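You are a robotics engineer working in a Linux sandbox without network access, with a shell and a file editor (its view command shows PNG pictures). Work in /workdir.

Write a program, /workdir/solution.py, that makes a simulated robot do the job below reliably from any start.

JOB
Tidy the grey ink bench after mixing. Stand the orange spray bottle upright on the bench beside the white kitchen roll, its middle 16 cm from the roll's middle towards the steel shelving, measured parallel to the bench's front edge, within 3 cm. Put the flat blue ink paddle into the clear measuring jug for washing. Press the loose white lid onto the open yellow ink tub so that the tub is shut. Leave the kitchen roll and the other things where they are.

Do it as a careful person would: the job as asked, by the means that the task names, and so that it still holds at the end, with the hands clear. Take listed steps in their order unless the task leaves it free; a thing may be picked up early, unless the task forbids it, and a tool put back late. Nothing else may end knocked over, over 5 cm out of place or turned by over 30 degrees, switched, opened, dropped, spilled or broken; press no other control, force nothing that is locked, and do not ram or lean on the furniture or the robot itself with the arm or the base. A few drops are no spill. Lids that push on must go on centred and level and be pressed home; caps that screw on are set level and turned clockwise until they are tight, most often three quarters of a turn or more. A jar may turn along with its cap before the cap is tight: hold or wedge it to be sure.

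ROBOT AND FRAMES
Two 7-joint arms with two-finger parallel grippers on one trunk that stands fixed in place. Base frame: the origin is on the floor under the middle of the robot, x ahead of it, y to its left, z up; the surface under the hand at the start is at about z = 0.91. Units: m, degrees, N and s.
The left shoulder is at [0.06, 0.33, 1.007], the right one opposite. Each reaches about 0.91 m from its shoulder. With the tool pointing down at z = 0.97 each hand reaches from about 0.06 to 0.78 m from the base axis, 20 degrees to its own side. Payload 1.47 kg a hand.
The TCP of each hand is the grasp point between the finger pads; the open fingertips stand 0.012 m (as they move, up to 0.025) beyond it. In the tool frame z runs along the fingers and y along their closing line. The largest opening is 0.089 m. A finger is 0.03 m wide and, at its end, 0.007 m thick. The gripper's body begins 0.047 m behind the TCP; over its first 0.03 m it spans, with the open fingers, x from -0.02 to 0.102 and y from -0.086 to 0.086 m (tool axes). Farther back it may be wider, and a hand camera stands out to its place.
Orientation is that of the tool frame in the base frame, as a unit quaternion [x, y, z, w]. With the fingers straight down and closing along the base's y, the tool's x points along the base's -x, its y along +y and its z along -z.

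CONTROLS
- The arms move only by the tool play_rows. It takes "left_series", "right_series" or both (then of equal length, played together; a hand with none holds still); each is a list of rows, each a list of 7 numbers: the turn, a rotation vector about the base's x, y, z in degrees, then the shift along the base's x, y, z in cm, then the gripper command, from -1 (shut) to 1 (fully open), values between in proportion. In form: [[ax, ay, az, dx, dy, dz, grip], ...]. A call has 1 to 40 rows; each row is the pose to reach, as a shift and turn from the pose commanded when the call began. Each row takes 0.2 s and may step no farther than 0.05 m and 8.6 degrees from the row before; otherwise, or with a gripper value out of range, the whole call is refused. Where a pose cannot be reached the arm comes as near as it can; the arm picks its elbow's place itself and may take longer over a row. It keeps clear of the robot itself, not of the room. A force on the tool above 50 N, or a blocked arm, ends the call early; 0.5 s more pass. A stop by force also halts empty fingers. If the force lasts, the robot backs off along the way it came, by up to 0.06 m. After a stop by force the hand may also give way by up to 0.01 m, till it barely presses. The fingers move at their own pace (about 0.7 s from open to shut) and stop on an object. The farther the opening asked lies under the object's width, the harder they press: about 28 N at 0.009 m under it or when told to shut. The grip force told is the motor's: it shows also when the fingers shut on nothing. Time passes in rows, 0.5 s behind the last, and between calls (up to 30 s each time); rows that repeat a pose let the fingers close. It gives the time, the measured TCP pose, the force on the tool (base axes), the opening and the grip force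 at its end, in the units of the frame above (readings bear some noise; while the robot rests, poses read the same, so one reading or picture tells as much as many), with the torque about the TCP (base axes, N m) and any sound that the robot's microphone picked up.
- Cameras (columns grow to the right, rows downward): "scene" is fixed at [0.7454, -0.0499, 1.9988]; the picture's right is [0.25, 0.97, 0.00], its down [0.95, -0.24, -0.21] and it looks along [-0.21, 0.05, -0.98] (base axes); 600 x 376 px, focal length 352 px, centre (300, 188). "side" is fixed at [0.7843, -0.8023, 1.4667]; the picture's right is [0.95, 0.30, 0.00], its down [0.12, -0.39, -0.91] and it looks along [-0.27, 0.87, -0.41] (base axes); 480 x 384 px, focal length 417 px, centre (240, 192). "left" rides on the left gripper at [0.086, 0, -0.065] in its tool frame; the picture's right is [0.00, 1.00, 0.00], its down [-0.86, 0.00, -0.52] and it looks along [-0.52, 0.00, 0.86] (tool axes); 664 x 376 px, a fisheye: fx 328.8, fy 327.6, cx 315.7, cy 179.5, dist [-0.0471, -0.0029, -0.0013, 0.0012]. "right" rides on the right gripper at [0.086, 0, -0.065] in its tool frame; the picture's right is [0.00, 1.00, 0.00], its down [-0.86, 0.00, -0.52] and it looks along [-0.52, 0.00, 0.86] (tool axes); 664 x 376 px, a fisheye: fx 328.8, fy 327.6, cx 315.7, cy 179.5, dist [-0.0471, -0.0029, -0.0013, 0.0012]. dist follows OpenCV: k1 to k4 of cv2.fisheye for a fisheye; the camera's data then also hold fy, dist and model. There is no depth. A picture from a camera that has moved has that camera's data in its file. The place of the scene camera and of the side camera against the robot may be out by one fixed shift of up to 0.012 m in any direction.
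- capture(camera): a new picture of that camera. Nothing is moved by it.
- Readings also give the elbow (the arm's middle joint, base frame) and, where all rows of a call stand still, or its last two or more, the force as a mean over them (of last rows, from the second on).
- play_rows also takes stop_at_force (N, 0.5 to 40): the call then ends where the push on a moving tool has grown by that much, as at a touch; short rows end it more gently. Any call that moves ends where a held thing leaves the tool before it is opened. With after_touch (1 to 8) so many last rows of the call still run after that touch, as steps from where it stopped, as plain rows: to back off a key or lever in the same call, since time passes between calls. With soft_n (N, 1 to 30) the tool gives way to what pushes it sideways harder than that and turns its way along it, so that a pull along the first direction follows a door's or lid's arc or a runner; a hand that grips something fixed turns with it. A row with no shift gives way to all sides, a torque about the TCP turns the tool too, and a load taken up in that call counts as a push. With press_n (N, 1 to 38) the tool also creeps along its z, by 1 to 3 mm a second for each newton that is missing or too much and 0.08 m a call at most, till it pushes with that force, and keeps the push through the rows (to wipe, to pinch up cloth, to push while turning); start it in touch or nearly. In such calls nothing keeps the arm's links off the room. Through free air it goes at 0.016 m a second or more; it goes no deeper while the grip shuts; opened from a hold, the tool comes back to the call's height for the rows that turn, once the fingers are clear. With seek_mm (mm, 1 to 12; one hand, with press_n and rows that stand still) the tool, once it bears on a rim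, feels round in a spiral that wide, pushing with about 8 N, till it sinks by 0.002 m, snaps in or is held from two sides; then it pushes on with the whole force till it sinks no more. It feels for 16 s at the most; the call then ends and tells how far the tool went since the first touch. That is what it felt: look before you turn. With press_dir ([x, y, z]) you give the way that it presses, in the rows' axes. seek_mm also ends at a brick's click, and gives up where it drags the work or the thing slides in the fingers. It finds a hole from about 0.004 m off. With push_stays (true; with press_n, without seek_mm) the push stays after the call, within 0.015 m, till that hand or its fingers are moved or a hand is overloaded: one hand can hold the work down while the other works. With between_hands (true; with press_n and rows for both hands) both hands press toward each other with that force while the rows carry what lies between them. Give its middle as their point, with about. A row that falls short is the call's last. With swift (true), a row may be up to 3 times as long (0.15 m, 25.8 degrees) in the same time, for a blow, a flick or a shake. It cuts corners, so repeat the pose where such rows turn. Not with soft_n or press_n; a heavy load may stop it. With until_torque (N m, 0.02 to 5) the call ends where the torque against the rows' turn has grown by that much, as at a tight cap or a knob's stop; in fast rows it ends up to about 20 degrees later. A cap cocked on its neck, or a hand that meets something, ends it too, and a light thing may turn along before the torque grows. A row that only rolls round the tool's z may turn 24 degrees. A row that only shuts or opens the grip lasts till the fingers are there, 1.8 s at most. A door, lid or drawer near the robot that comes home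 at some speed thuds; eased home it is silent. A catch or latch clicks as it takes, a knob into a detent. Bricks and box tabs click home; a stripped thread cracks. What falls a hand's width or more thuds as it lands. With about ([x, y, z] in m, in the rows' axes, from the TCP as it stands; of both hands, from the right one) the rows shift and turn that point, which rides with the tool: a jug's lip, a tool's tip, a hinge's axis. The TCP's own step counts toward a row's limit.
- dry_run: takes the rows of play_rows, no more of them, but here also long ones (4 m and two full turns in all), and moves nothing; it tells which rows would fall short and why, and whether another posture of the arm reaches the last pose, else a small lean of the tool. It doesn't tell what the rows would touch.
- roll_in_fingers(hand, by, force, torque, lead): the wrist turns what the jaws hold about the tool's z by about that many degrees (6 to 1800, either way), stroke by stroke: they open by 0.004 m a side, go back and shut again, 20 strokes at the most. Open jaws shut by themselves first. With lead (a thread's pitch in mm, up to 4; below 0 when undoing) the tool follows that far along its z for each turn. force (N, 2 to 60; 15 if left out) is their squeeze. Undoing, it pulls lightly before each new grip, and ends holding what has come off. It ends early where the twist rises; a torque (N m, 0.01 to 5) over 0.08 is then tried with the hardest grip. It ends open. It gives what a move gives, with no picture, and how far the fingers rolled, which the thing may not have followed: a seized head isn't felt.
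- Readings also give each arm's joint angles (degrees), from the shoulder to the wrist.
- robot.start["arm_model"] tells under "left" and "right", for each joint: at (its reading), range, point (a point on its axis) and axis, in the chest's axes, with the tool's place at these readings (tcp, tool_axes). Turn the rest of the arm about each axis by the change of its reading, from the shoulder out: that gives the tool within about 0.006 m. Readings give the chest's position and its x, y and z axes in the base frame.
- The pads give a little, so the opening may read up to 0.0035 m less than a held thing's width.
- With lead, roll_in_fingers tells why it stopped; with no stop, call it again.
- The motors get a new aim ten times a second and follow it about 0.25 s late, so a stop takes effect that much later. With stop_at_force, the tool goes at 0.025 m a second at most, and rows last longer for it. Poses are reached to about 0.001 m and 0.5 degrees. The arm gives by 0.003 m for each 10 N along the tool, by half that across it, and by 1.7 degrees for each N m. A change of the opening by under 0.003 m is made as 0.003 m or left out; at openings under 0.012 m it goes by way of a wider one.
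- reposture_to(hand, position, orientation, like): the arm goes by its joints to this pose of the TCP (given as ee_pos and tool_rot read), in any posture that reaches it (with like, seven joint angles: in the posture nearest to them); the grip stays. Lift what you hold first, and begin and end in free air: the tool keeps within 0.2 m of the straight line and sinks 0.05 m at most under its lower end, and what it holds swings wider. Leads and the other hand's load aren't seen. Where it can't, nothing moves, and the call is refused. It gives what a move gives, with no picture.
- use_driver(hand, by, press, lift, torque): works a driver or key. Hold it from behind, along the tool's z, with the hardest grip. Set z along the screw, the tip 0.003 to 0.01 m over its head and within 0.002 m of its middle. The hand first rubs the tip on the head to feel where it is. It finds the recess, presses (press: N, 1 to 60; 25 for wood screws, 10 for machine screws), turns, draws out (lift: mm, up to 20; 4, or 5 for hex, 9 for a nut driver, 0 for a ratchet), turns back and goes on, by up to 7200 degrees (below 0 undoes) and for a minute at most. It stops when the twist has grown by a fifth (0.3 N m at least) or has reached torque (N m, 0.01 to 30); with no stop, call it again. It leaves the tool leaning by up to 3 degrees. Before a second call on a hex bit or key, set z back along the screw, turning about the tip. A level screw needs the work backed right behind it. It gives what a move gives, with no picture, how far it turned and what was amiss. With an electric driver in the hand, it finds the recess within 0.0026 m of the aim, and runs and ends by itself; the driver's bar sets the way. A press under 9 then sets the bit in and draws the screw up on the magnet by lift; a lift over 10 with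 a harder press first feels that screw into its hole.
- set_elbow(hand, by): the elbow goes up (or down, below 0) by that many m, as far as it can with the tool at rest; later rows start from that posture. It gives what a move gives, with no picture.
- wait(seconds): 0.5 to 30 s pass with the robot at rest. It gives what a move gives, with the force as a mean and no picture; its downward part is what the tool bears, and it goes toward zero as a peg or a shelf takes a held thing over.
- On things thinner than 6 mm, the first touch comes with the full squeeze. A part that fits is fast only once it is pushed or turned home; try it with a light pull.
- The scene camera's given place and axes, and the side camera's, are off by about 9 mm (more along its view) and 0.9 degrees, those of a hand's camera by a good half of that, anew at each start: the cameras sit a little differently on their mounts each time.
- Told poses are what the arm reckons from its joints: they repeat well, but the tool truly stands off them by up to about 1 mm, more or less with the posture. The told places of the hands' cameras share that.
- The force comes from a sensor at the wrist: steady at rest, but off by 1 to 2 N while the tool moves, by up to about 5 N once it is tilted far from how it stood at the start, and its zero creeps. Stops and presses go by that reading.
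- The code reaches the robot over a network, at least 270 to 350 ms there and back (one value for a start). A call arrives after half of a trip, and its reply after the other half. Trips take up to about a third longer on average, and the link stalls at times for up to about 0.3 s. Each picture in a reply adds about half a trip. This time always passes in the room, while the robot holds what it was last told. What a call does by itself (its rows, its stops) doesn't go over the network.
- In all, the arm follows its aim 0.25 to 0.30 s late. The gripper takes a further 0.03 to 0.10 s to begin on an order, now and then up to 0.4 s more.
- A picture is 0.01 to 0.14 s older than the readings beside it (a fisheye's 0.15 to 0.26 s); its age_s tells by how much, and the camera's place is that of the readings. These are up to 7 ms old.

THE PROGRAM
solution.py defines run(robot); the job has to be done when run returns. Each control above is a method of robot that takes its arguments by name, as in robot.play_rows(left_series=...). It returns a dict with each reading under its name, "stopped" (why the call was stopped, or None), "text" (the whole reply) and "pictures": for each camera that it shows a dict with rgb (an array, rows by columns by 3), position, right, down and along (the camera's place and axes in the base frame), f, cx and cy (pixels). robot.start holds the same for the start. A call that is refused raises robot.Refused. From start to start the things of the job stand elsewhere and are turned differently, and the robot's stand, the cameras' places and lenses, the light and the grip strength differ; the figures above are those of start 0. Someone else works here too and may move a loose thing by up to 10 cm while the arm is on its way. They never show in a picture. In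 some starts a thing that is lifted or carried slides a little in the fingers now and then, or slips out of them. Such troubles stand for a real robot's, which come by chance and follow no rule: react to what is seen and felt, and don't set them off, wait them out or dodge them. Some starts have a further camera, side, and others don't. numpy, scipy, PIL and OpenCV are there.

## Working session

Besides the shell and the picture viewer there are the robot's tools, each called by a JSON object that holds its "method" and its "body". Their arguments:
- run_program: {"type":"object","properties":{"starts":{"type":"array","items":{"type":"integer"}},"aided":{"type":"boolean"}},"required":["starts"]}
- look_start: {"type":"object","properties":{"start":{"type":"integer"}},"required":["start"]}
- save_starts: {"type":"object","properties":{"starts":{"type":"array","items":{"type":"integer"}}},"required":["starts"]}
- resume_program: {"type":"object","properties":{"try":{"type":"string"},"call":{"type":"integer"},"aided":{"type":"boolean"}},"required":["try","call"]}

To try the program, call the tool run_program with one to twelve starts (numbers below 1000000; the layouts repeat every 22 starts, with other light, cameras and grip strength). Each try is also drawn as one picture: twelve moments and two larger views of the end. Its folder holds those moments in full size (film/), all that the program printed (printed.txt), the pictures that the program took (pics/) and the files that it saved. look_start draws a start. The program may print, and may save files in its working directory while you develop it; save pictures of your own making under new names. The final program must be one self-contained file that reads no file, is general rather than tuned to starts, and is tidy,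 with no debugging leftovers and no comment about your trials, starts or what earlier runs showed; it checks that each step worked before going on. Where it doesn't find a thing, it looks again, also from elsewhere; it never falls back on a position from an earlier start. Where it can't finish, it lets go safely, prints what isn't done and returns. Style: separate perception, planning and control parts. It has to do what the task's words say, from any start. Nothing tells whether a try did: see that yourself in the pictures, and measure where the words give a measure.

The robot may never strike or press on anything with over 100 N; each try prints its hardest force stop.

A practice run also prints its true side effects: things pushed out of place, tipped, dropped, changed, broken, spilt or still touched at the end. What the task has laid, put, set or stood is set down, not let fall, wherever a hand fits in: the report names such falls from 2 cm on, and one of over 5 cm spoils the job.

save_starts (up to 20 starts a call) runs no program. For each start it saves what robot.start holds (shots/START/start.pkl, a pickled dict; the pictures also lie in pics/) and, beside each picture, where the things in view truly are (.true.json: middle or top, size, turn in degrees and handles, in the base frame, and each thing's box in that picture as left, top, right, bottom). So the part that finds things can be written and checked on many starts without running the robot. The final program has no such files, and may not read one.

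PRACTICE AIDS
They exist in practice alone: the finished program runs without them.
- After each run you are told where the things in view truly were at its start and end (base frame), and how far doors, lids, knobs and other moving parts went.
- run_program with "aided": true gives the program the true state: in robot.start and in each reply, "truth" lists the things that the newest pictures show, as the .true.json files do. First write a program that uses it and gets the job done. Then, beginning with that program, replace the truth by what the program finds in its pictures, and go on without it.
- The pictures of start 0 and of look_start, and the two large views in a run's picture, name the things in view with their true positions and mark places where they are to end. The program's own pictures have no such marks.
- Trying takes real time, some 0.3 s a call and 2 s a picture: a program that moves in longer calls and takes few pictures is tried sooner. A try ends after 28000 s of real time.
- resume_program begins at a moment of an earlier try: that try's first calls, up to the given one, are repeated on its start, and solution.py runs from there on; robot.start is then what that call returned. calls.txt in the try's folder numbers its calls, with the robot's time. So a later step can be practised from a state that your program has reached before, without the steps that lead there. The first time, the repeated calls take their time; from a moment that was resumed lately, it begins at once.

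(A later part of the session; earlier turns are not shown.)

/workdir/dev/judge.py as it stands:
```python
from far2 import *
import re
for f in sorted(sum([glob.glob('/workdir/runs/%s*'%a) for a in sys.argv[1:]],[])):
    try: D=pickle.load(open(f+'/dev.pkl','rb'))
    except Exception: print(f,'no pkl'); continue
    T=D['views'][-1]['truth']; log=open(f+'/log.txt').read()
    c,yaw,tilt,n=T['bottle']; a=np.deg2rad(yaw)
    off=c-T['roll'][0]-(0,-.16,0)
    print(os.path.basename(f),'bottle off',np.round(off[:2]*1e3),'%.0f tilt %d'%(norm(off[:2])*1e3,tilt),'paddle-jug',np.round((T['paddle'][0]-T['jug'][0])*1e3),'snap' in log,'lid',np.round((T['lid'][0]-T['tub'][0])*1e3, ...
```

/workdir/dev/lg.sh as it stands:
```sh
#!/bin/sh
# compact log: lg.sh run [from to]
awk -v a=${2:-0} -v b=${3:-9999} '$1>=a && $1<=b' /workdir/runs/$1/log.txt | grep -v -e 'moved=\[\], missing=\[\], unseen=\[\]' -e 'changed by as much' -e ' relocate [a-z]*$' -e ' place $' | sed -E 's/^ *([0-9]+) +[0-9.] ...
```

{"method": "run_program", "body": {"starts": [83,84,85,86,87,88,89,90,91,92,93,94], "aided": true}}

```text
start 83: the program ran to its end; ended at 519 s after 233 calls; force stops 0; side effects: none; picture: runs/036_start83/film.png
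truly, at the start (base frame, m): small spray bottle middle [0.767, 0.132, 0.932], turned 91.0 degrees; ink bench worktop top [0.588, 0.05, 0.91], turned -90.0 degrees; blue ink paddle middle [0.335, 0.202, 0.916], turned 90.0 degrees; measuring jug middle [0.767, -0.203, 0.982], turned -81.0 degrees; yellow ink tub middle [0.327, -0.138, 0.964], turned 94.0 degrees; yellow ink tub lid middle [0.45, 0.192, 0.915], turned 90.0 degrees; scrubbing brush middle [0.609, 0.108, 0.952], turned 89.0 degrees; sponge middle [0.5, -0.37, 0.926]
truly, at the end (base frame, m): small spray bottle middle [0.621, 0.381, 1.022], turned -165.0 degrees; ink bench worktop top [0.588, 0.05, 0.91], turned -90.0 degrees; blue ink paddle middle [0.789, -0.181, 1.021], turned -162.0 degrees; measuring jug middle [0.767, -0.203, 0.982], turned -81.0 degrees; yellow ink tub middle [0.326, -0.144, 0.964], turned 94.0 degrees; mixing cup middle [0.4, -0.5, 0.955], turned 90.0 degrees; small spray bottle trigger middle [0.65, 0.389, 1.09], turned to -0.0 degrees (shut 0.0, open 20.0)
truly, parts that move: kitchen scale tare button slides from 0 (shut) to 2 (open) mm: -0 at the start, -0 to -0 on the way, -0 at the end; small spray bottle trigger turns from 0 (shut) to 20 (open) degrees: -0 at the start, -0 to -0 on the way, -0 at the end; top ink bench drawer slides from 0 (shut) to 475 (open) mm: 0 at the start, 0 to 0 on the way, 0 at the end; left ink bench cupboard door turns from 0 (shut) to 94 (open) degrees: 0 at the start, 0 to 0 on the way, 0 at the end
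The bench is tidy.

start 84: the program ran to its end; ended at 732 s after 325 calls; force stops 0; side effects: none; picture: runs/036_start84/film.png
truly, at the start (base frame, m): small spray bottle middle [0.867, 0.107, 0.932], turned 91.0 degrees; ink bench worktop top [0.688, 0.05, 0.91], turned -90.0 degrees; blue ink paddle middle [0.409, 0.306, 0.916], turned -81.0 degrees; measuring jug middle [0.827, -0.134, 0.982], turned -82.0 degrees; yellow ink tub middle [0.483, -0.065, 0.964], turned 31.0 degrees
truly, at the end (base frame, m): small spray bottle middle [0.705, 0.248, 1.022], turned 106.0 degrees; ink bench worktop top [0.688, 0.05, 0.91], turned -90.0 degrees; blue ink paddle middle [0.801, -0.108, 1.02], turned -27.0 degrees; measuring jug middle [0.827, -0.134, 0.982], turned -83.0 degrees; yellow ink tub middle [0.48, -0.071, 0.964], turned 30.0 degrees
truly, parts that move: small spray bottle trigger turns from 0 (shut) to 20 (open) degrees: -0 at the start, -0 to -0 on the way, -0 at the end; top ink bench drawer slides from 0 (shut) to 475 (open) mm: 0 at the start, 0 to 0 on the way, 0 at the end; second ink bench drawer slides from 0 (shut) to 475 (open) mm: 0 at the start, 0 to 0 on the way, 0 at the end; kitchen scale tare button slides from 0 (shut) to 2 (open) mm: -0 at the start, -0 to -0 on the way, -0 at the end; left ink bench cupboard door turns from 0 (shut) to 94 (open) degrees: 0 at the start, 0 to 0 on the way, 0 at the end
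Setback: the paddle has shifted in the fingers.
Setback: the paddle has shifted in the fingers.
The bench is tidy.

start 85: the program ran to its end; ended at 667 s after 286 calls; force stops 0; side effects: none; picture: runs/036_start85/film.png
truly, at the start (base frame, m): small spray bottle middle [0.823, 0.282, 0.933], turned -70.0 degrees; ink bench worktop top [0.638, 0.0, 0.91], turned -90.0 degrees; blue ink paddle middle [0.472, 0.397, 0.916], turned 58.0 degrees; measuring jug middle [0.81, 0.016, 0.982], turned -96.0 degrees; yellow ink tub middle [0.389, -0.007, 0.964], turned 25.0 degrees; scrubbing brush middle [0.565, 0.093, 0.952], turned 128.0 degrees; yellow ink tub lid middle [0.416, 0.197, 0.915], turned 82.0 degrees
truly, at the end (base frame, m): small spray bottle middle [0.644, 0.258, 1.022], turned -90.0 degrees; ink bench worktop top [0.638, 0.0, 0.91], turned -90.0 degrees; blue ink paddle middle [0.806, 0.003, 1.02], turned 46.0 degrees; measuring jug middle [0.821, 0.008, 0.982], turned -102.0 degrees; yellow ink tub middle [0.389, -0.012, 0.964], turned 24.0 degrees; mixing cup middle [0.45, -0.55, 0.955], turned 90.0 degrees
truly, parts that move: kitchen scale tare button slides from 0 (shut) to 2 (open) mm: -0 at the start, -0 to -0 on the way, -0 at the end; small spray bottle trigger turns from 0 (shut) to 20 (open) degrees: -0 at the start, -0 to -0 on the way, -0 at the end; top ink bench drawer slides from 0 (shut) to 475 (open) mm: 0 at the start, 0 to 0 on the way, 0 at the end; second ink bench drawer slides from 0 (shut) to 475 (open) mm: 0 at the start, 0 to 0 on the way, 0 at the end
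Setback: the paddle has slipped out of the fingers.
Setback: the jug is not where it was.
The bench is tidy.

start 86: the program ran to its end; ended at 520 s after 233 calls; force stops 0; side effects: none; picture: runs/036_start86/film.png
truly, at the start (base frame, m): small spray bottle middle [0.817, 0.106, 0.932], turned 91.0 degrees; ink bench worktop top [0.638, 0.05, 0.91], turned -90.0 degrees; blue ink paddle middle [0.385, 0.176, 0.916], turned 90.0 degrees; measuring jug middle [0.83, -0.087, 0.982], turned -151.0 degrees; yellow ink tub middle [0.499, -0.086, 0.964], turned 0.0 degrees
truly, at the end (base frame, m): small spray bottle middle [0.664, 0.366, 1.022], turned 166.0 degrees; ink bench worktop top [0.638, 0.05, 0.91], turned -90.0 degrees; blue ink paddle middle [0.82, -0.067, 1.02], turned -30.0 degrees; measuring jug middle [0.83, -0.087, 0.982], turned -151.0 degrees; yellow ink tub middle [0.496, -0.092, 0.964], turned -1.0 degrees; mixing cup middle [0.45, -0.5, 0.955], turned 90.0 degrees
truly, parts that move: kitchen scale tare button slides from 0 (shut) to 2 (open) mm: -0 at the start, -0 to -0 on the way, -0 at the end; small spray bottle trigger turns from 0 (shut) to 20 (open) degrees: -0 at the start, -0 to -0 on the way, -0 at the end; top ink bench drawer slides from 0 (shut) to 475 (open) mm: 0 at the start, 0 to 0 on the way, 0 at the end; second ink bench drawer slides from 0 (shut) to 475 (open) mm: 0 at the start, 0 to 0 on the way, 0 at the end; third ink bench drawer slides from 0 (shut) to 475 (open) mm: 0 at the start, 0 to 0 on the way, 0 at the end; left ink bench cupboard door turns from 0 (shut) to 94 (open) degrees: 0 at the start, 0 to 0 on the way, 0 at the end
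The bench is tidy.

start 87: the program ran to its end; ended at 673 s after 301 calls; force stops 0; side effects: none; picture: runs/036_start87/film.png
truly, at the start (base frame, m): small spray bottle middle [0.767, 0.21, 0.932], turned 91.0 degrees; ink bench worktop top [0.588, 0.1, 0.91], turned -90.0 degrees; blue ink paddle middle [0.314, 0.295, 0.916], turned 89.0 degrees; measuring jug middle [0.461, -0.113, 0.982], turned -8.0 degrees; yellow ink tub middle [0.47, 0.115, 0.964], turned 102.0 degrees; scrubbing brush middle [0.609, 0.187, 0.952], turned 89.0 degrees; sponge middle [0.5, -0.32, 0.926]
truly, at the end (base frame, m): small spray bottle middle [0.577, 0.397, 1.022], turned 156.0 degrees; ink bench worktop top [0.588, 0.1, 0.91], turned -90.0 degrees; blue ink paddle middle [0.471, -0.11, 1.021], turned -178.0 degrees; measuring jug middle [0.461, -0.113, 0.982], turned -8.0 degrees; yellow ink tub middle [0.469, 0.109, 0.964], turned 102.0 degrees; small spray bottle trigger middle [0.606, 0.385, 1.09], turned to -0.0 degrees (shut 0.0, open 20.0); mixing cup middle [0.4, -0.45, 0.955], turned 90.0 degrees; kitchen roll middle [0.57, 0.553, 1.025], turned 90.0 degrees
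truly, parts that move: kitchen scale tare button slides from 0 (shut) to 2 (open) mm: -0 at the start, -0 to -0 on the way, -0 at the end; small spray bottle trigger turns from 0 (shut) to 20 (open) degrees: -0 at the start, -0 to -0 on the way, -0 at the end; top ink bench drawer slides from 0 (shut) to 475 (open) mm: 0 at the start, 0 to 0 on the way, 0 at the end; second ink bench drawer slides from 0 (shut) to 475 (open) mm: 0 at the start, 0 to 0 on the way, 0 at the end; left ink bench cupboard door turns from 0 (shut) to 94 (open) degrees: 0 at the start, 0 to 0 on the way, 0 at the end
The bench is tidy.

start 88: the program ran to its end; ended at 624 s after 276 calls; force stops 0; side effects: none; picture: runs/036_start88/film.png
truly, at the start (base frame, m): small spray bottle middle [0.826, -0.002, 0.932], turned 105.0 degrees; ink bench worktop top [0.638, 0.05, 0.91], turned -90.0 degrees; blue ink paddle middle [0.363, 0.08, 0.916], turned 90.0 degrees; measuring jug middle [0.717, -0.241, 0.982], turned 179.0 degrees; yellow ink tub middle [0.391, -0.145, 0.964], turned -159.0 degrees; yellow ink tub lid middle [0.478, 0.07, 0.915], turned 90.0 degrees; scrubbing brush middle [0.637, -0.013, 0.952], turned 89.0 degrees; kitchen roll middle [0.652, 0.391, 1.025], turned 90.0 degrees; sponge middle [0.55, -0.37, 0.926]
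truly, at the end (base frame, m): small spray bottle middle [0.655, 0.227, 1.022], turned 166.0 degrees; ink bench worktop top [0.638, 0.05, 0.91], turned -90.0 degrees; blue ink paddle middle [0.709, -0.228, 1.02], turned -30.0 degrees; measuring jug middle [0.717, -0.241, 0.982], turned 179.0 degrees; yellow ink tub middle [0.392, -0.151, 0.964], turned -156.0 degrees; mixing cup middle [0.45, -0.5, 0.955], turned 90.0 degrees
truly, parts that move: kitchen scale tare button slides from 0 (shut) to 2 (open) mm: -0 at the start, -0 to -0 on the way, -0 at the end; small spray bottle trigger turns from 0 (shut) to 20 (open) degrees: -0 at the start, -0 to -0 on the way, -0 at the end; top ink bench drawer slides from 0 (shut) to 475 (open) mm: 0 at the start, 0 to 0 on the way, 0 at the end; second ink bench drawer slides from 0 (shut) to 475 (open) mm: 0 at the start, 0 to 0 on the way, 0 at the end; left ink bench cupboard door turns from 0 (shut) to 94 (open) degrees: 0 at the start, 0 to 0 on the way, 0 at the end
The bench is tidy.

start 89: the program ran to its end; ended at 576 s after 259 calls; force stops 0; side effects: none; picture: runs/036_start89/film.png
truly, at the start (base frame, m): small spray bottle middle [0.867, 0.133, 0.932], turned 91.0 degrees; ink bench worktop top [0.688, 0.05, 0.91], turned -90.0 degrees; blue ink paddle middle [0.435, 0.203, 0.916], turned 90.0 degrees; measuring jug middle [0.885, -0.122, 0.982], turned -101.0 degrees; yellow ink tub middle [0.5, -0.159, 0.964], turned -59.0 degrees
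truly, at the end (base frame, m): small spray bottle middle [0.683, 0.289, 1.022], turned 105.0 degrees; ink bench worktop top [0.688, 0.05, 0.91], turned -90.0 degrees; blue ink paddle middle [0.865, -0.095, 1.02], turned -31.0 degrees; measuring jug middle [0.885, -0.122, 0.982], turned -101.0 degrees; yellow ink tub middle [0.499, -0.166, 0.964], turned -57.0 degrees
truly, parts that move: small spray bottle trigger turns from 0 (shut) to 20 (open) degrees: -0 at the start, -0 to -0 on the way, -0 at the end; top ink bench drawer slides from 0 (shut) to 475 (open) mm: 0 at the start, 0 to 0 on the way, 0 at the end; second ink bench drawer slides from 0 (shut) to 475 (open) mm: 0 at the start, 0 to 0 on the way, 0 at the end; left ink bench cupboard door turns from 0 (shut) to 94 (open) degrees: 0 at the start, 0 to 0 on the way, 0 at the end; kitchen scale tare button slides from 0 (shut) to 2 (open) mm: -0 at the start, -0 to -0 on the way, -0 at the end
The bench is tidy.

start 90: the program ran to its end; ended at 609 s after 257 calls; force stops 0; side effects: none; picture: runs/036_start90/film.png
truly, at the start (base frame, m): small spray bottle middle [0.767, 0.215, 0.932], turned 91.0 degrees; ink bench worktop top [0.588, 0.1, 0.91], turned -90.0 degrees; blue ink paddle middle [0.335, 0.285, 0.916], turned 90.0 degrees; measuring jug middle [0.544, -0.081, 0.982], turned -50.0 degrees; yellow ink tub middle [0.365, -0.076, 0.964], turned 89.0 degrees; scrubbing brush middle [0.609, 0.191, 0.952], turned 89.0 degrees; yellow ink tub lid middle [0.45, 0.275, 0.915], turned 90.0 degrees; sponge middle [0.5, -0.32, 0.926]
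truly, at the end (base frame, m): small spray bottle middle [0.602, 0.355, 1.022], turned 119.0 degrees; ink bench worktop top [0.588, 0.1, 0.91], turned -90.0 degrees; blue ink paddle middle [0.551, -0.051, 1.021], turned -132.0 degrees; measuring jug middle [0.544, -0.081, 0.982], turned -50.0 degrees; yellow ink tub middle [0.366, -0.082, 0.964], turned 90.0 degrees; mixing cup middle [0.4, -0.45, 0.955], turned 90.0 degrees; small spray bottle trigger middle [0.617, 0.329, 1.09], turned to -0.0 degrees (shut 0.0, open 20.0)
truly, parts that move: kitchen scale tare button slides from 0 (shut) to 2 (open) mm: -0 at the start, -0 to -0 on the way, -0 at the end; small spray bottle trigger turns from 0 (shut) to 20 (open) degrees: -0 at the start, -0 to -0 on the way, -0 at the end
The bench is tidy.

start 91: the program ran to its end; ended at 6029 s after 2305 calls; force stops 0; side effects: spray on the floor; spray was dropped, not set down; picture: runs/036_start91/film.png
truly, at the start (base frame, m): small spray bottle middle [0.817, 0.127, 0.932], turned 91.0 degrees; ink bench worktop top [0.638, 0.05, 0.91], turned -90.0 degrees; blue ink paddle middle [0.385, 0.197, 0.916], turned 90.0 degrees; measuring jug middle [0.622, -0.2, 0.982], turned 168.0 degrees; yellow ink tub middle [0.531, 0.041, 0.964], turned -92.0 degrees; yellow ink tub lid middle [0.5, 0.187, 0.915], turned 90.0 degrees; scrubbing brush middle [0.659, 0.103, 0.952], turned 89.0 degrees
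truly, at the end (base frame, m): small spray bottle middle [0.307, 0.645, 0.023], turned 31.0 degrees; ink bench worktop top [0.638, 0.05, 0.91], turned -90.0 degrees; blue ink paddle middle [0.658, -0.191, 1.021], turned -149.0 degrees; measuring jug middle [0.622, -0.2, 0.982], turned 168.0 degrees; yellow ink tub middle [0.53, 0.036, 0.964], turned -91.0 degrees; mixing cup middle [0.45, -0.5, 0.955], turned 90.0 degrees
truly, parts that move: kitchen scale tare button slides from 0 (shut) to 2 (open) mm: -0 at the start, -0 to -0 on the way, -0 at the end; small spray bottle trigger turns from 0 (shut) to 20 (open) degrees: -0 at the start, -0 to -0 on the way, -0 at the end; top ink bench drawer slides from 0 (shut) to 475 (open) mm: 0 at the start, 0 to 0 on the way, 0 at the end; second ink bench drawer slides from 0 (shut) to 475 (open) mm: 0 at the start, 0 to 0 on the way, 0 at the end; left ink bench cupboard door turns from 0 (shut) to 94 (open) degrees: 0 at the start, 0 to 0 on the way, 0 at the end
seen.
Setback: the bottle is nowhere to be seen.
Setback: the bottle is nowhere to be seen.
Setback: the bottle is nowhere to be seen.
Setback: the bottle is nowhere to be seen.
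Setback: the bottle is nowhere to be seen.
Setback: the bottle is nowhere to be seen.
Setback: the bottle is nowhere to be seen.
Setback: the bottle is nowhere to be seen.
Setback: the bottle is nowhere to be seen.
Setback: the bottle is nowhere to be seen.
Setback: the bottle is nowhere to be seen.
Setback: the bottle is nowhere to be seen.
Setback: the bottle is nowhere to be seen.
Setback: the bottle is nowhere to be seen.
Setback: the bottle is nowhere to be seen.
Setback: the bottle is nowhere to be seen.
Setback: the bottle is nowhere to be seen.
Setback: the bottle is nowhere to be seen.
Setback: the bottle is nowhere to be seen.
Setback: the bottle is nowhere to be seen.
Setback: the bottle is nowhere to be seen.
Setback: the bottle is nowhere to be seen.
Setback: the bottle is nowhere to be seen.
Setback: the bottle is nowhere to be seen.
Setback: the bottle is nowhere to be seen.
Setback: the bottle is nowhere to be seen.
Setback: the bottle is nowhere to be seen.
Setback: the bottle is nowhere to be seen.
Setback: the bottle is nowhere to be seen.
Setback: the bottle is nowhere to be seen.
Setback: the bottle is nowhere to be seen.
Setback: the bottle is nowhere to be seen.
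Setback: the bottle is nowhere to be seen.
Setback: the bottle is nowhere to be seen.
Setback: the bottle is nowhere to be seen.
Setback: the bottle is nowhere to be seen.
Setback: the bottle is nowhere to be seen.
Setback: the bottle is nowhere to be seen.
Setback: the bottle is nowhere to be seen.
Setback: the bottle is nowhere to be seen.
Setback: the bottle is nowhere to be seen.
Setback: the bottle is nowhere to be seen.
Setback: the bottle is nowhere to be seen.
Setback: the bottle is nowhere to be seen.
Setback: the bottle is nowhere to be seen.
Setback: the bottle is nowhere to be seen.
Setback: the bottle is nowhere to be seen.
Setback: the bottle is nowhere to be seen.
Setback: the bottle is nowhere to be seen.
Setback: the bottle is nowhere to be seen.
Setback: the bottle is nowhere to be seen.
Setback: the bottle is nowhere to be seen.
Setback: the bottle is nowhere to be seen.
Setback: the bottle is nowhere to be seen.
Setback: the bottle is nowhere to be seen.
Setback: the bottle is nowhere to be seen.
Setback: the bottle is nowhere to be seen.
Not done: stand the bottle beside the roll

start 92: the program ran to its end; ended at 429 s after 186 calls; force stops 0; side effects: none; picture: runs/036_start92/film.png
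truly, at the start (base frame, m): small spray bottle middle [0.726, 0.045, 1.003], turned 56.0 degrees; ink bench worktop top [0.538, 0.05, 0.91], turned -90.0 degrees; blue ink paddle middle [0.285, 0.131, 0.916], turned 90.0 degrees; measuring jug middle [0.73, -0.032, 0.982], turned -156.0 degrees; yellow ink tub middle [0.413, -0.124, 0.964], turned -25.0 degrees; yellow ink tub lid middle [0.4, 0.121, 0.915], turned 90.0 degrees; kitchen roll middle [0.528, 0.404, 1.025], turned 90.0 degrees; scrubbing brush middle [0.554, 0.038, 0.952], turned 92.0 degrees
truly, at the end (base frame, m): small spray bottle middle [0.529, 0.227, 1.022], turned 72.0 degrees; ink bench worktop top [0.538, 0.05, 0.91], turned -90.0 degrees; blue ink paddle middle [0.739, -0.053, 1.02], turned 80.0 degrees; measuring jug middle [0.73, -0.032, 0.982], turned -156.0 degrees; yellow ink tub middle [0.413, -0.129, 0.964], turned -25.0 degrees; kitchen roll middle [0.528, 0.404, 1.025], turned 90.0 degrees; mixing cup middle [0.35, -0.5, 0.955], turned 90.0 degrees; small spray bottle trigger middle [0.52, 0.197, 1.09], turned to -0.0 degrees (shut 0.0, open 20.0)
truly, parts that move: small spray bottle trigger turns from 0 (shut) to 20 (open) degrees: -0 at the start, -0 to -0 on the way, -0 at the end; kitchen scale tare button slides from 0 (shut) to 2 (open) mm: -0 at the start, -0 to -0 on the way, -0 at the end
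The bench is tidy.

start 93: the program ran to its end; ended at 513 s after 237 calls; force stops 0; side effects: none; picture: runs/036_start93/film.png
truly, at the start (base frame, m): small spray bottle middle [0.767, 0.163, 0.932], turned 91.0 degrees; ink bench worktop top [0.588, 0.1, 0.91], turned -90.0 degrees; blue ink paddle middle [0.34, 0.253, 0.916], turned 95.0 degrees; measuring jug middle [0.631, -0.103, 0.982], turned -70.0 degrees; yellow ink tub middle [0.389, -0.09, 0.964], turned -125.0 degrees; sponge middle [0.5, -0.32, 0.926]
truly, at the end (base frame, m): small spray bottle middle [0.583, 0.329, 1.022], turned 152.0 degrees; ink bench worktop top [0.588, 0.1, 0.91], turned -90.0 degrees; blue ink paddle middle [0.643, -0.07, 1.021], turned -132.0 degrees; measuring jug middle [0.631, -0.103, 0.982], turned -70.0 degrees; yellow ink tub middle [0.385, -0.098, 0.964], turned -126.0 degrees; mixing cup middle [0.4, -0.45, 0.955], turned 90.0 degrees; small spray bottle trigger middle [0.61, 0.315, 1.09], turned to -0.0 degrees (shut 0.0, open 20.0); kitchen roll middle [0.577, 0.488, 1.025], turned 90.0 degrees
truly, parts that move: kitchen scale tare button slides from 0 (shut) to 2 (open) mm: -0 at the start, -0 to -0 on the way, -0 at the end; small spray bottle trigger turns from 0 (shut) to 20 (open) degrees: -0 at the start, -0 to -0 on the way, -0 at the end; top ink bench drawer slides from 0 (shut) to 475 (open) mm: 0 at the start, 0 to 0 on the way, 0 at the end; second ink bench drawer slides from 0 (shut) to 475 (open) mm: 0 at the start, 0 to 0 on the way, 0 at the end; left ink bench cupboard door turns from 0 (shut) to 94 (open) degrees: 0 at the start, 0 to 0 on the way, 0 at the end
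The bench is tidy.

start 94: the program ran to its end; ended at 513 s after 232 calls; force stops 0; side effects: none; picture: runs/036_start94/film.png
truly, at the start (base frame, m): small spray bottle middle [0.767, 0.121, 0.932], turned 91.0 degrees; ink bench worktop top [0.588, 0.05, 0.91], turned -90.0 degrees; blue ink paddle middle [0.335, 0.191, 0.916], turned 90.0 degrees; measuring jug middle [0.569, -0.103, 0.982], turned 97.0 degrees; yellow ink tub middle [0.371, -0.089, 0.964], turned 86.0 degrees; yellow ink tub lid middle [0.45, 0.181, 0.915], turned 90.0 degrees; scrubbing brush middle [0.609, 0.097, 0.952], turned 89.0 degrees; kitchen roll middle [0.593, 0.467, 1.025], turned 90.0 degrees
truly, at the end (base frame, m): small spray bottle middle [0.599, 0.306, 1.022], turned 135.0 degrees; ink bench worktop top [0.588, 0.05, 0.91], turned -90.0 degrees; blue ink paddle middle [0.596, -0.12, 1.021], turned 177.0 degrees; measuring jug middle [0.569, -0.103, 0.982], turned 97.0 degrees; yellow ink tub middle [0.365, -0.096, 0.964], turned 84.0 degrees; mixing cup middle [0.4, -0.5, 0.955], turned 90.0 degrees; kitchen roll middle [0.593, 0.467, 1.025], turned 90.0 degrees
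truly, parts that move: kitchen scale tare button slides from 0 (shut) to 2 (open) mm: -0 at the start, -0 to -0 on the way, -0 at the end; small spray bottle trigger turns from 0 (shut) to 20 (open) degrees: -0 at the start, -0 to -0 on the way, -0 at the end; top ink bench drawer slides from 0 (shut) to 475 (open) mm: 0 at the start, 0 to 0 on the way, 0 at the end; second ink bench drawer slides from 0 (shut) to 475 (open) mm: 0 at the start, 0 to 0 on the way, 0 at the end; left ink bench cupboard door turns from 0 (shut) to 94 (open) degrees: 0 at the start, 0 to 0 on the way, 0 at the end
The bench is tidy.
```

```bash
cd /workdir; ls; sh dev/lg.sh 036_start91 20 200 | grep -v -e ' carry ' | cut -c1-220 | head -150
```

```text
__pycache__
dev
pics
runs
shots
solution.py
src
src_bak0
src_bak1
src_bak2
src_bak3
src_bak4
src_bak5
start0
20 find bottle err[1.0,0.3,0.2] paddle err[-0.3,-1.4,-0.5] brush err[-1.1,-1.6,-0.5] tub err[0.7,-0.1,-0.5] roll err[-0.3,-1.6,0.0] lid err[-1.0,-1.8,-0.2] jug err[-0.5,-
20 pick bottle
20  plan left c29.1 (.085 .000 .003) tilt20.0 cam+1 
25  m bottle True 0.91 (.705 .131 .942) yaw1 el-5 err[-0.1,-0.1,0.2] 
27  m bottle True 0.95 (.704 .131 .942) yaw1 el-5 err[-0.6,0.1,0.2] 
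29  m bottle True 0.97 (.704 .131 .942) yaw1 el-5 err[-0.6,0.1,0.2] 
30  grip left .0792 
34 seen bottle (.084 -.001 .003) tilt19.8 cam+1 was (.085 .000 .003) tilt20.1 cam+1 cert 0.97 err[-0.9,0.7,-0.1] w.0792 tt 95 
38  seen bottle (.084 -.002 .003) tilt20.1 cam+1 was (.084 -.001 .003) tilt19.8 cam+1 cert 1.0 err[-0.6,-0.4,-0.3] w.0792 tt 104 
39     ! play_rows {'stopped': 'stopped in row 17 (left hand): the held thing left the tool
39  place SETBACK a move was cut short: stopped in row 17 (left hand): the held thing left the tool
45 find bottle err[-1.1,0.9,0.2] 
51  m bottle True 0.97 (.659 .229 .942) yaw44 el-5 err[-1.3,0.5,0.2] 
56 pick bottle
56  plan left c22.2 (.085 .000 .003) tilt5.0 cam-1 
62  m bottle True 0.97 (.659 .231 .942) yaw44 el-5 err[-1.3,2.6,0.2] 
64  m bottle True 1.0 (.659 .232 .942) yaw44 el-5 err[-1.4,3.3,0.2] 
66  m bottle True 0.85 (.657 .233 .942) yaw44 el-5 err[-2.0,3.6,0.2] 
67  grip left .0788 
71 seen bottle (.085 .001 .004) tilt5.0 cam-1 was (.085 .001 .003) tilt4.7 cam-1 cert 0.92 err[0.2,2.9,1.4] w.0788 tt 95 
75  seen bottle (.085 .002 .004) tilt5.4 cam-1 was (.085 .001 .004) tilt5.0 cam-1 cert 0.96 err[-1.6,2.4,-0.2] w.0788 tt 96 
79  seen bottle (.084 .002 .003) tilt5.2 cam-1 was (.085 .002 .004) tilt5.4 cam-1 cert 0.92 err[-4.8,-0.2,1.3] w.0788 tt 100 
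84  seen bottle (.084 .001 .002) tilt6.2 cam-1 was (.084 .002 .003) tilt5.2 cam-1 cert 0.9 err[-3.6,-2.5,-0.1] w.0788 tt 95 
84  lower (.793 .284 .942) yaw161 el-5
87   touch True dz 0.5 F[ 0.  -0.3 -4.9] [16,42,-22,65,12,75,-22] 
90   seen bottle (.084 .001 .003) tilt6.1 cam-1 was (.084 .001 .002) tilt6.2 cam-1 cert 0.91 err[-3.0,-2.8,0.8] w.0788 tt 94 
99  m bottle True 0.95 (.795 .284 .942) yaw162 el-5 err[-2.5,-2.8,0.2] 
104 pick bottle
104  plan left c6.7 (.085 .000 .003) tilt-35.0 cam-1 
109  m bottle True 0.96 (.795 .284 .942) yaw161 el-5 err[-2.3,-2.9,0.2] 
111  m bottle True 1.0 (.795 .284 .942) yaw161 el-5 err[-2.4,-2.9,0.2] 
113  m bottle True 1.0 (.794 .283 .942) yaw161 el-5 err[-2.7,-3.3,0.2] 
114  grip left .0792 
118 seen bottle (.084 .001 .003) tilt-33.8 cam-1 was (.085 .001 .002) tilt-35.4 cam-1 cert 0.98 err[-3.0,-2.3,-1.2] w.0792 tt 95 
122  seen bottle (.084 .002 .003) tilt-34.4 cam-1 was (.084 .001 .003) tilt-33.8 cam-1 cert 0.97 err[-3.9,-1.2,0.1] w.0792 tt 78 
126  seen bottle (.084 .001 .004) tilt-34.0 cam-1 was (.084 .002 .003) tilt-34.4 cam-1 cert 0.93 err[-3.9,1.1,2.3] w.0792 tt 32 
127     ! play_rows {'stopped': 'stopped in row 12 (left hand): the held thing left the tool
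127  place SETBACK a move was cut short: stopped in row 12 (left hand): the held thing left the tool
133 find bottle err[-35.3,145.3,-235.4] 
139  review Review(moved=[],missing=[bottle],unseen=[]) {bot: 0.2} 
139  find bottle MISSING 
140     ! play_rows {'stopped': 'stopped in row 9 (left hand): the held thing left the tool
140     joints off by 101 left [-28,-25,-10,87,2,109,76] [19,-59,-24,105,-3,83,-24]
140  relocate SETBACK a move was cut short: stopped in row 9 (left hand): the held thing left the tool
141    ! play_rows {'heard': 'thud'}
145 find bottle MISSING 
145 tour 
165 find bottle MISSING 
169 find bottle MISSING 
169 tour 
189 find bottle MISSING 
193 find bottle MISSING 
193 tour 
```

```bash
cd /workdir/dev; python judge.py 036; wc -l ../src/*.py; ls ../runs/036_start91 | head -30
```

```text
036_start83 bottle off [17. -0.] 17 tilt 0 paddle-jug [24.  7. 39.] True lid [ 0.  0. 52.]
036_start84 bottle off [-1.  5.] 5 tilt 0 paddle-jug [-24.  11.  38.] True lid [ 0.  0. 52.]
036_start85 bottle off [-2.  5.] 5 tilt 0 paddle-jug [-18. -20.  38.] True lid [ 0.  0. 52.]
036_start86 bottle off [ 5. -1.] 5 tilt 0 paddle-jug [-23.  13.  38.] True lid [ 0.  0. 52.]
036_start87 bottle off [7. 4.] 8 tilt 0 paddle-jug [25.  1. 39.] True lid [ 0.  0. 52.]
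036_start88 bottle off [ 3. -4.] 5 tilt 0 paddle-jug [-23.  13.  38.] True lid [ 0.  0. 52.]
036_start89 bottle off [ 1. -5.] 5 tilt 0 paddle-jug [-23.  12.  38.] True lid [ 0.  0. 52.]
036_start90 bottle off [ 4. -3.] 5 tilt 0 paddle-jug [17. 19. 39.] True lid [ 0.  0. 52.]
036_start91 bottle off [-318.  279.] 423 tilt 95 paddle-jug [21. 12. 39.] True lid [ 0.  0. 52.]
036_start92 bottle off [  1. -17.] 17 tilt 0 paddle-jug [ -5. -27.  38.] True lid [ 0.  0. 52.]
036_start93 bottle off [6. 1.] 6 tilt 0 paddle-jug [17. 19. 39.] True lid [ 0.  0. 52.]
036_start94 bottle off [ 6. -1.] 6 tilt 0 paddle-jug [25. -2. 39.] True lid [ 0.  0. 52.]
   376 ../src/p0_geometry.py
   205 ../src/p1a_views.py
   264 ../src/p1b_find.py
   150 ../src/p1c_eyes.py
   256 ../src/p2a_paths.py
   327 ../src/p2b_places.py
   174 ../src/p2c_lid.py
   141 ../src/p3a_state.py
   546 ../src/p4_job.py
  2439 total
calls.txt
dev.pkl
film
film.png
log.txt
pics
printed.txt
solution.py
```

```bash
cd /workdir; sh dev/lg.sh 036_start91 104 146 | cut -c1-260; sed -n 110,146p runs/036_start91/calls.txt | cut -c1-300
```

```text
104 pick bottle
104  plan left c6.7 (.085 .000 .003) tilt-35.0 cam-1 
109  m bottle True 0.96 (.795 .284 .942) yaw161 el-5 err[-2.3,-2.9,0.2] 
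111  m bottle True 1.0 (.795 .284 .942) yaw161 el-5 err[-2.4,-2.9,0.2] 
113  m bottle True 1.0 (.794 .283 .942) yaw161 el-5 err[-2.7,-3.3,0.2] 
114  grip left .0792 
118 seen bottle (.084 .001 .003) tilt-33.8 cam-1 was (.085 .001 .002) tilt-35.4 cam-1 cert 0.98 err[-3.0,-2.3,-1.2] w.0792 tt 95 
122  seen bottle (.084 .002 .003) tilt-34.4 cam-1 was (.084 .001 .003) tilt-33.8 cam-1 cert 0.97 err[-3.9,-1.2,0.1] w.0792 tt 78 
126  seen bottle (.084 .001 .004) tilt-34.0 cam-1 was (.084 .002 .003) tilt-34.4 cam-1 cert 0.93 err[-3.9,1.1,2.3] w.0792 tt 32 
127     ! play_rows {'stopped': 'stopped in row 12 (left hand): the held thing left the tool
127  place SETBACK a move was cut short: stopped in row 12 (left hand): the held thing left the tool
133 find bottle err[-35.3,145.3,-235.4] 
139  review Review(moved=[],missing=[bottle],unseen=[]) {bot: 0.2} 
139  find bottle MISSING 
140     ! play_rows {'stopped': 'stopped in row 9 (left hand): the held thing left the tool
140     joints off by 101 left [-28,-25,-10,87,2,109,76] [19,-59,-24,105,-3,83,-24]
140  relocate SETBACK a move was cut short: stopped in row 9 (left hand): the held thing left the tool
141    ! play_rows {'heard': 'thud'}
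145 find bottle MISSING 
145 tour 
110 286.6 s play_rows
111 287.0 s capture
112 289.5 s play_rows
113 289.9 s capture
114 292.3 s play_rows
115 294.4 s play_rows
116 294.7 s capture
117 295.3 s capture
118 295.8 s capture
119 302.8 s play_rows
120 303.1 s capture
121 303.8 s capture
122 304.3 s capture
123 308.8 s play_rows
124 309.1 s capture
125 309.7 s capture
126 310.2 s capture
127 315.4 s play_rows
128 319.2 s play_rows
129 326.5 s play_rows
130 326.9 s capture
131 327.4 s capture
132 328.0 s capture
133 328.5 s capture
134 330.1 s capture
135 330.6 s capture
136 338.2 s play_rows
137 338.6 s capture
138 344.6 s play_rows
139 344.9 s capture
140 350.1 s play_rows
141 357.2 s play_rows
142 357.6 s capture
143 358.1 s capture
144 358.7 s capture
145 359.3 s capture
146 365.0 s play_rows
```

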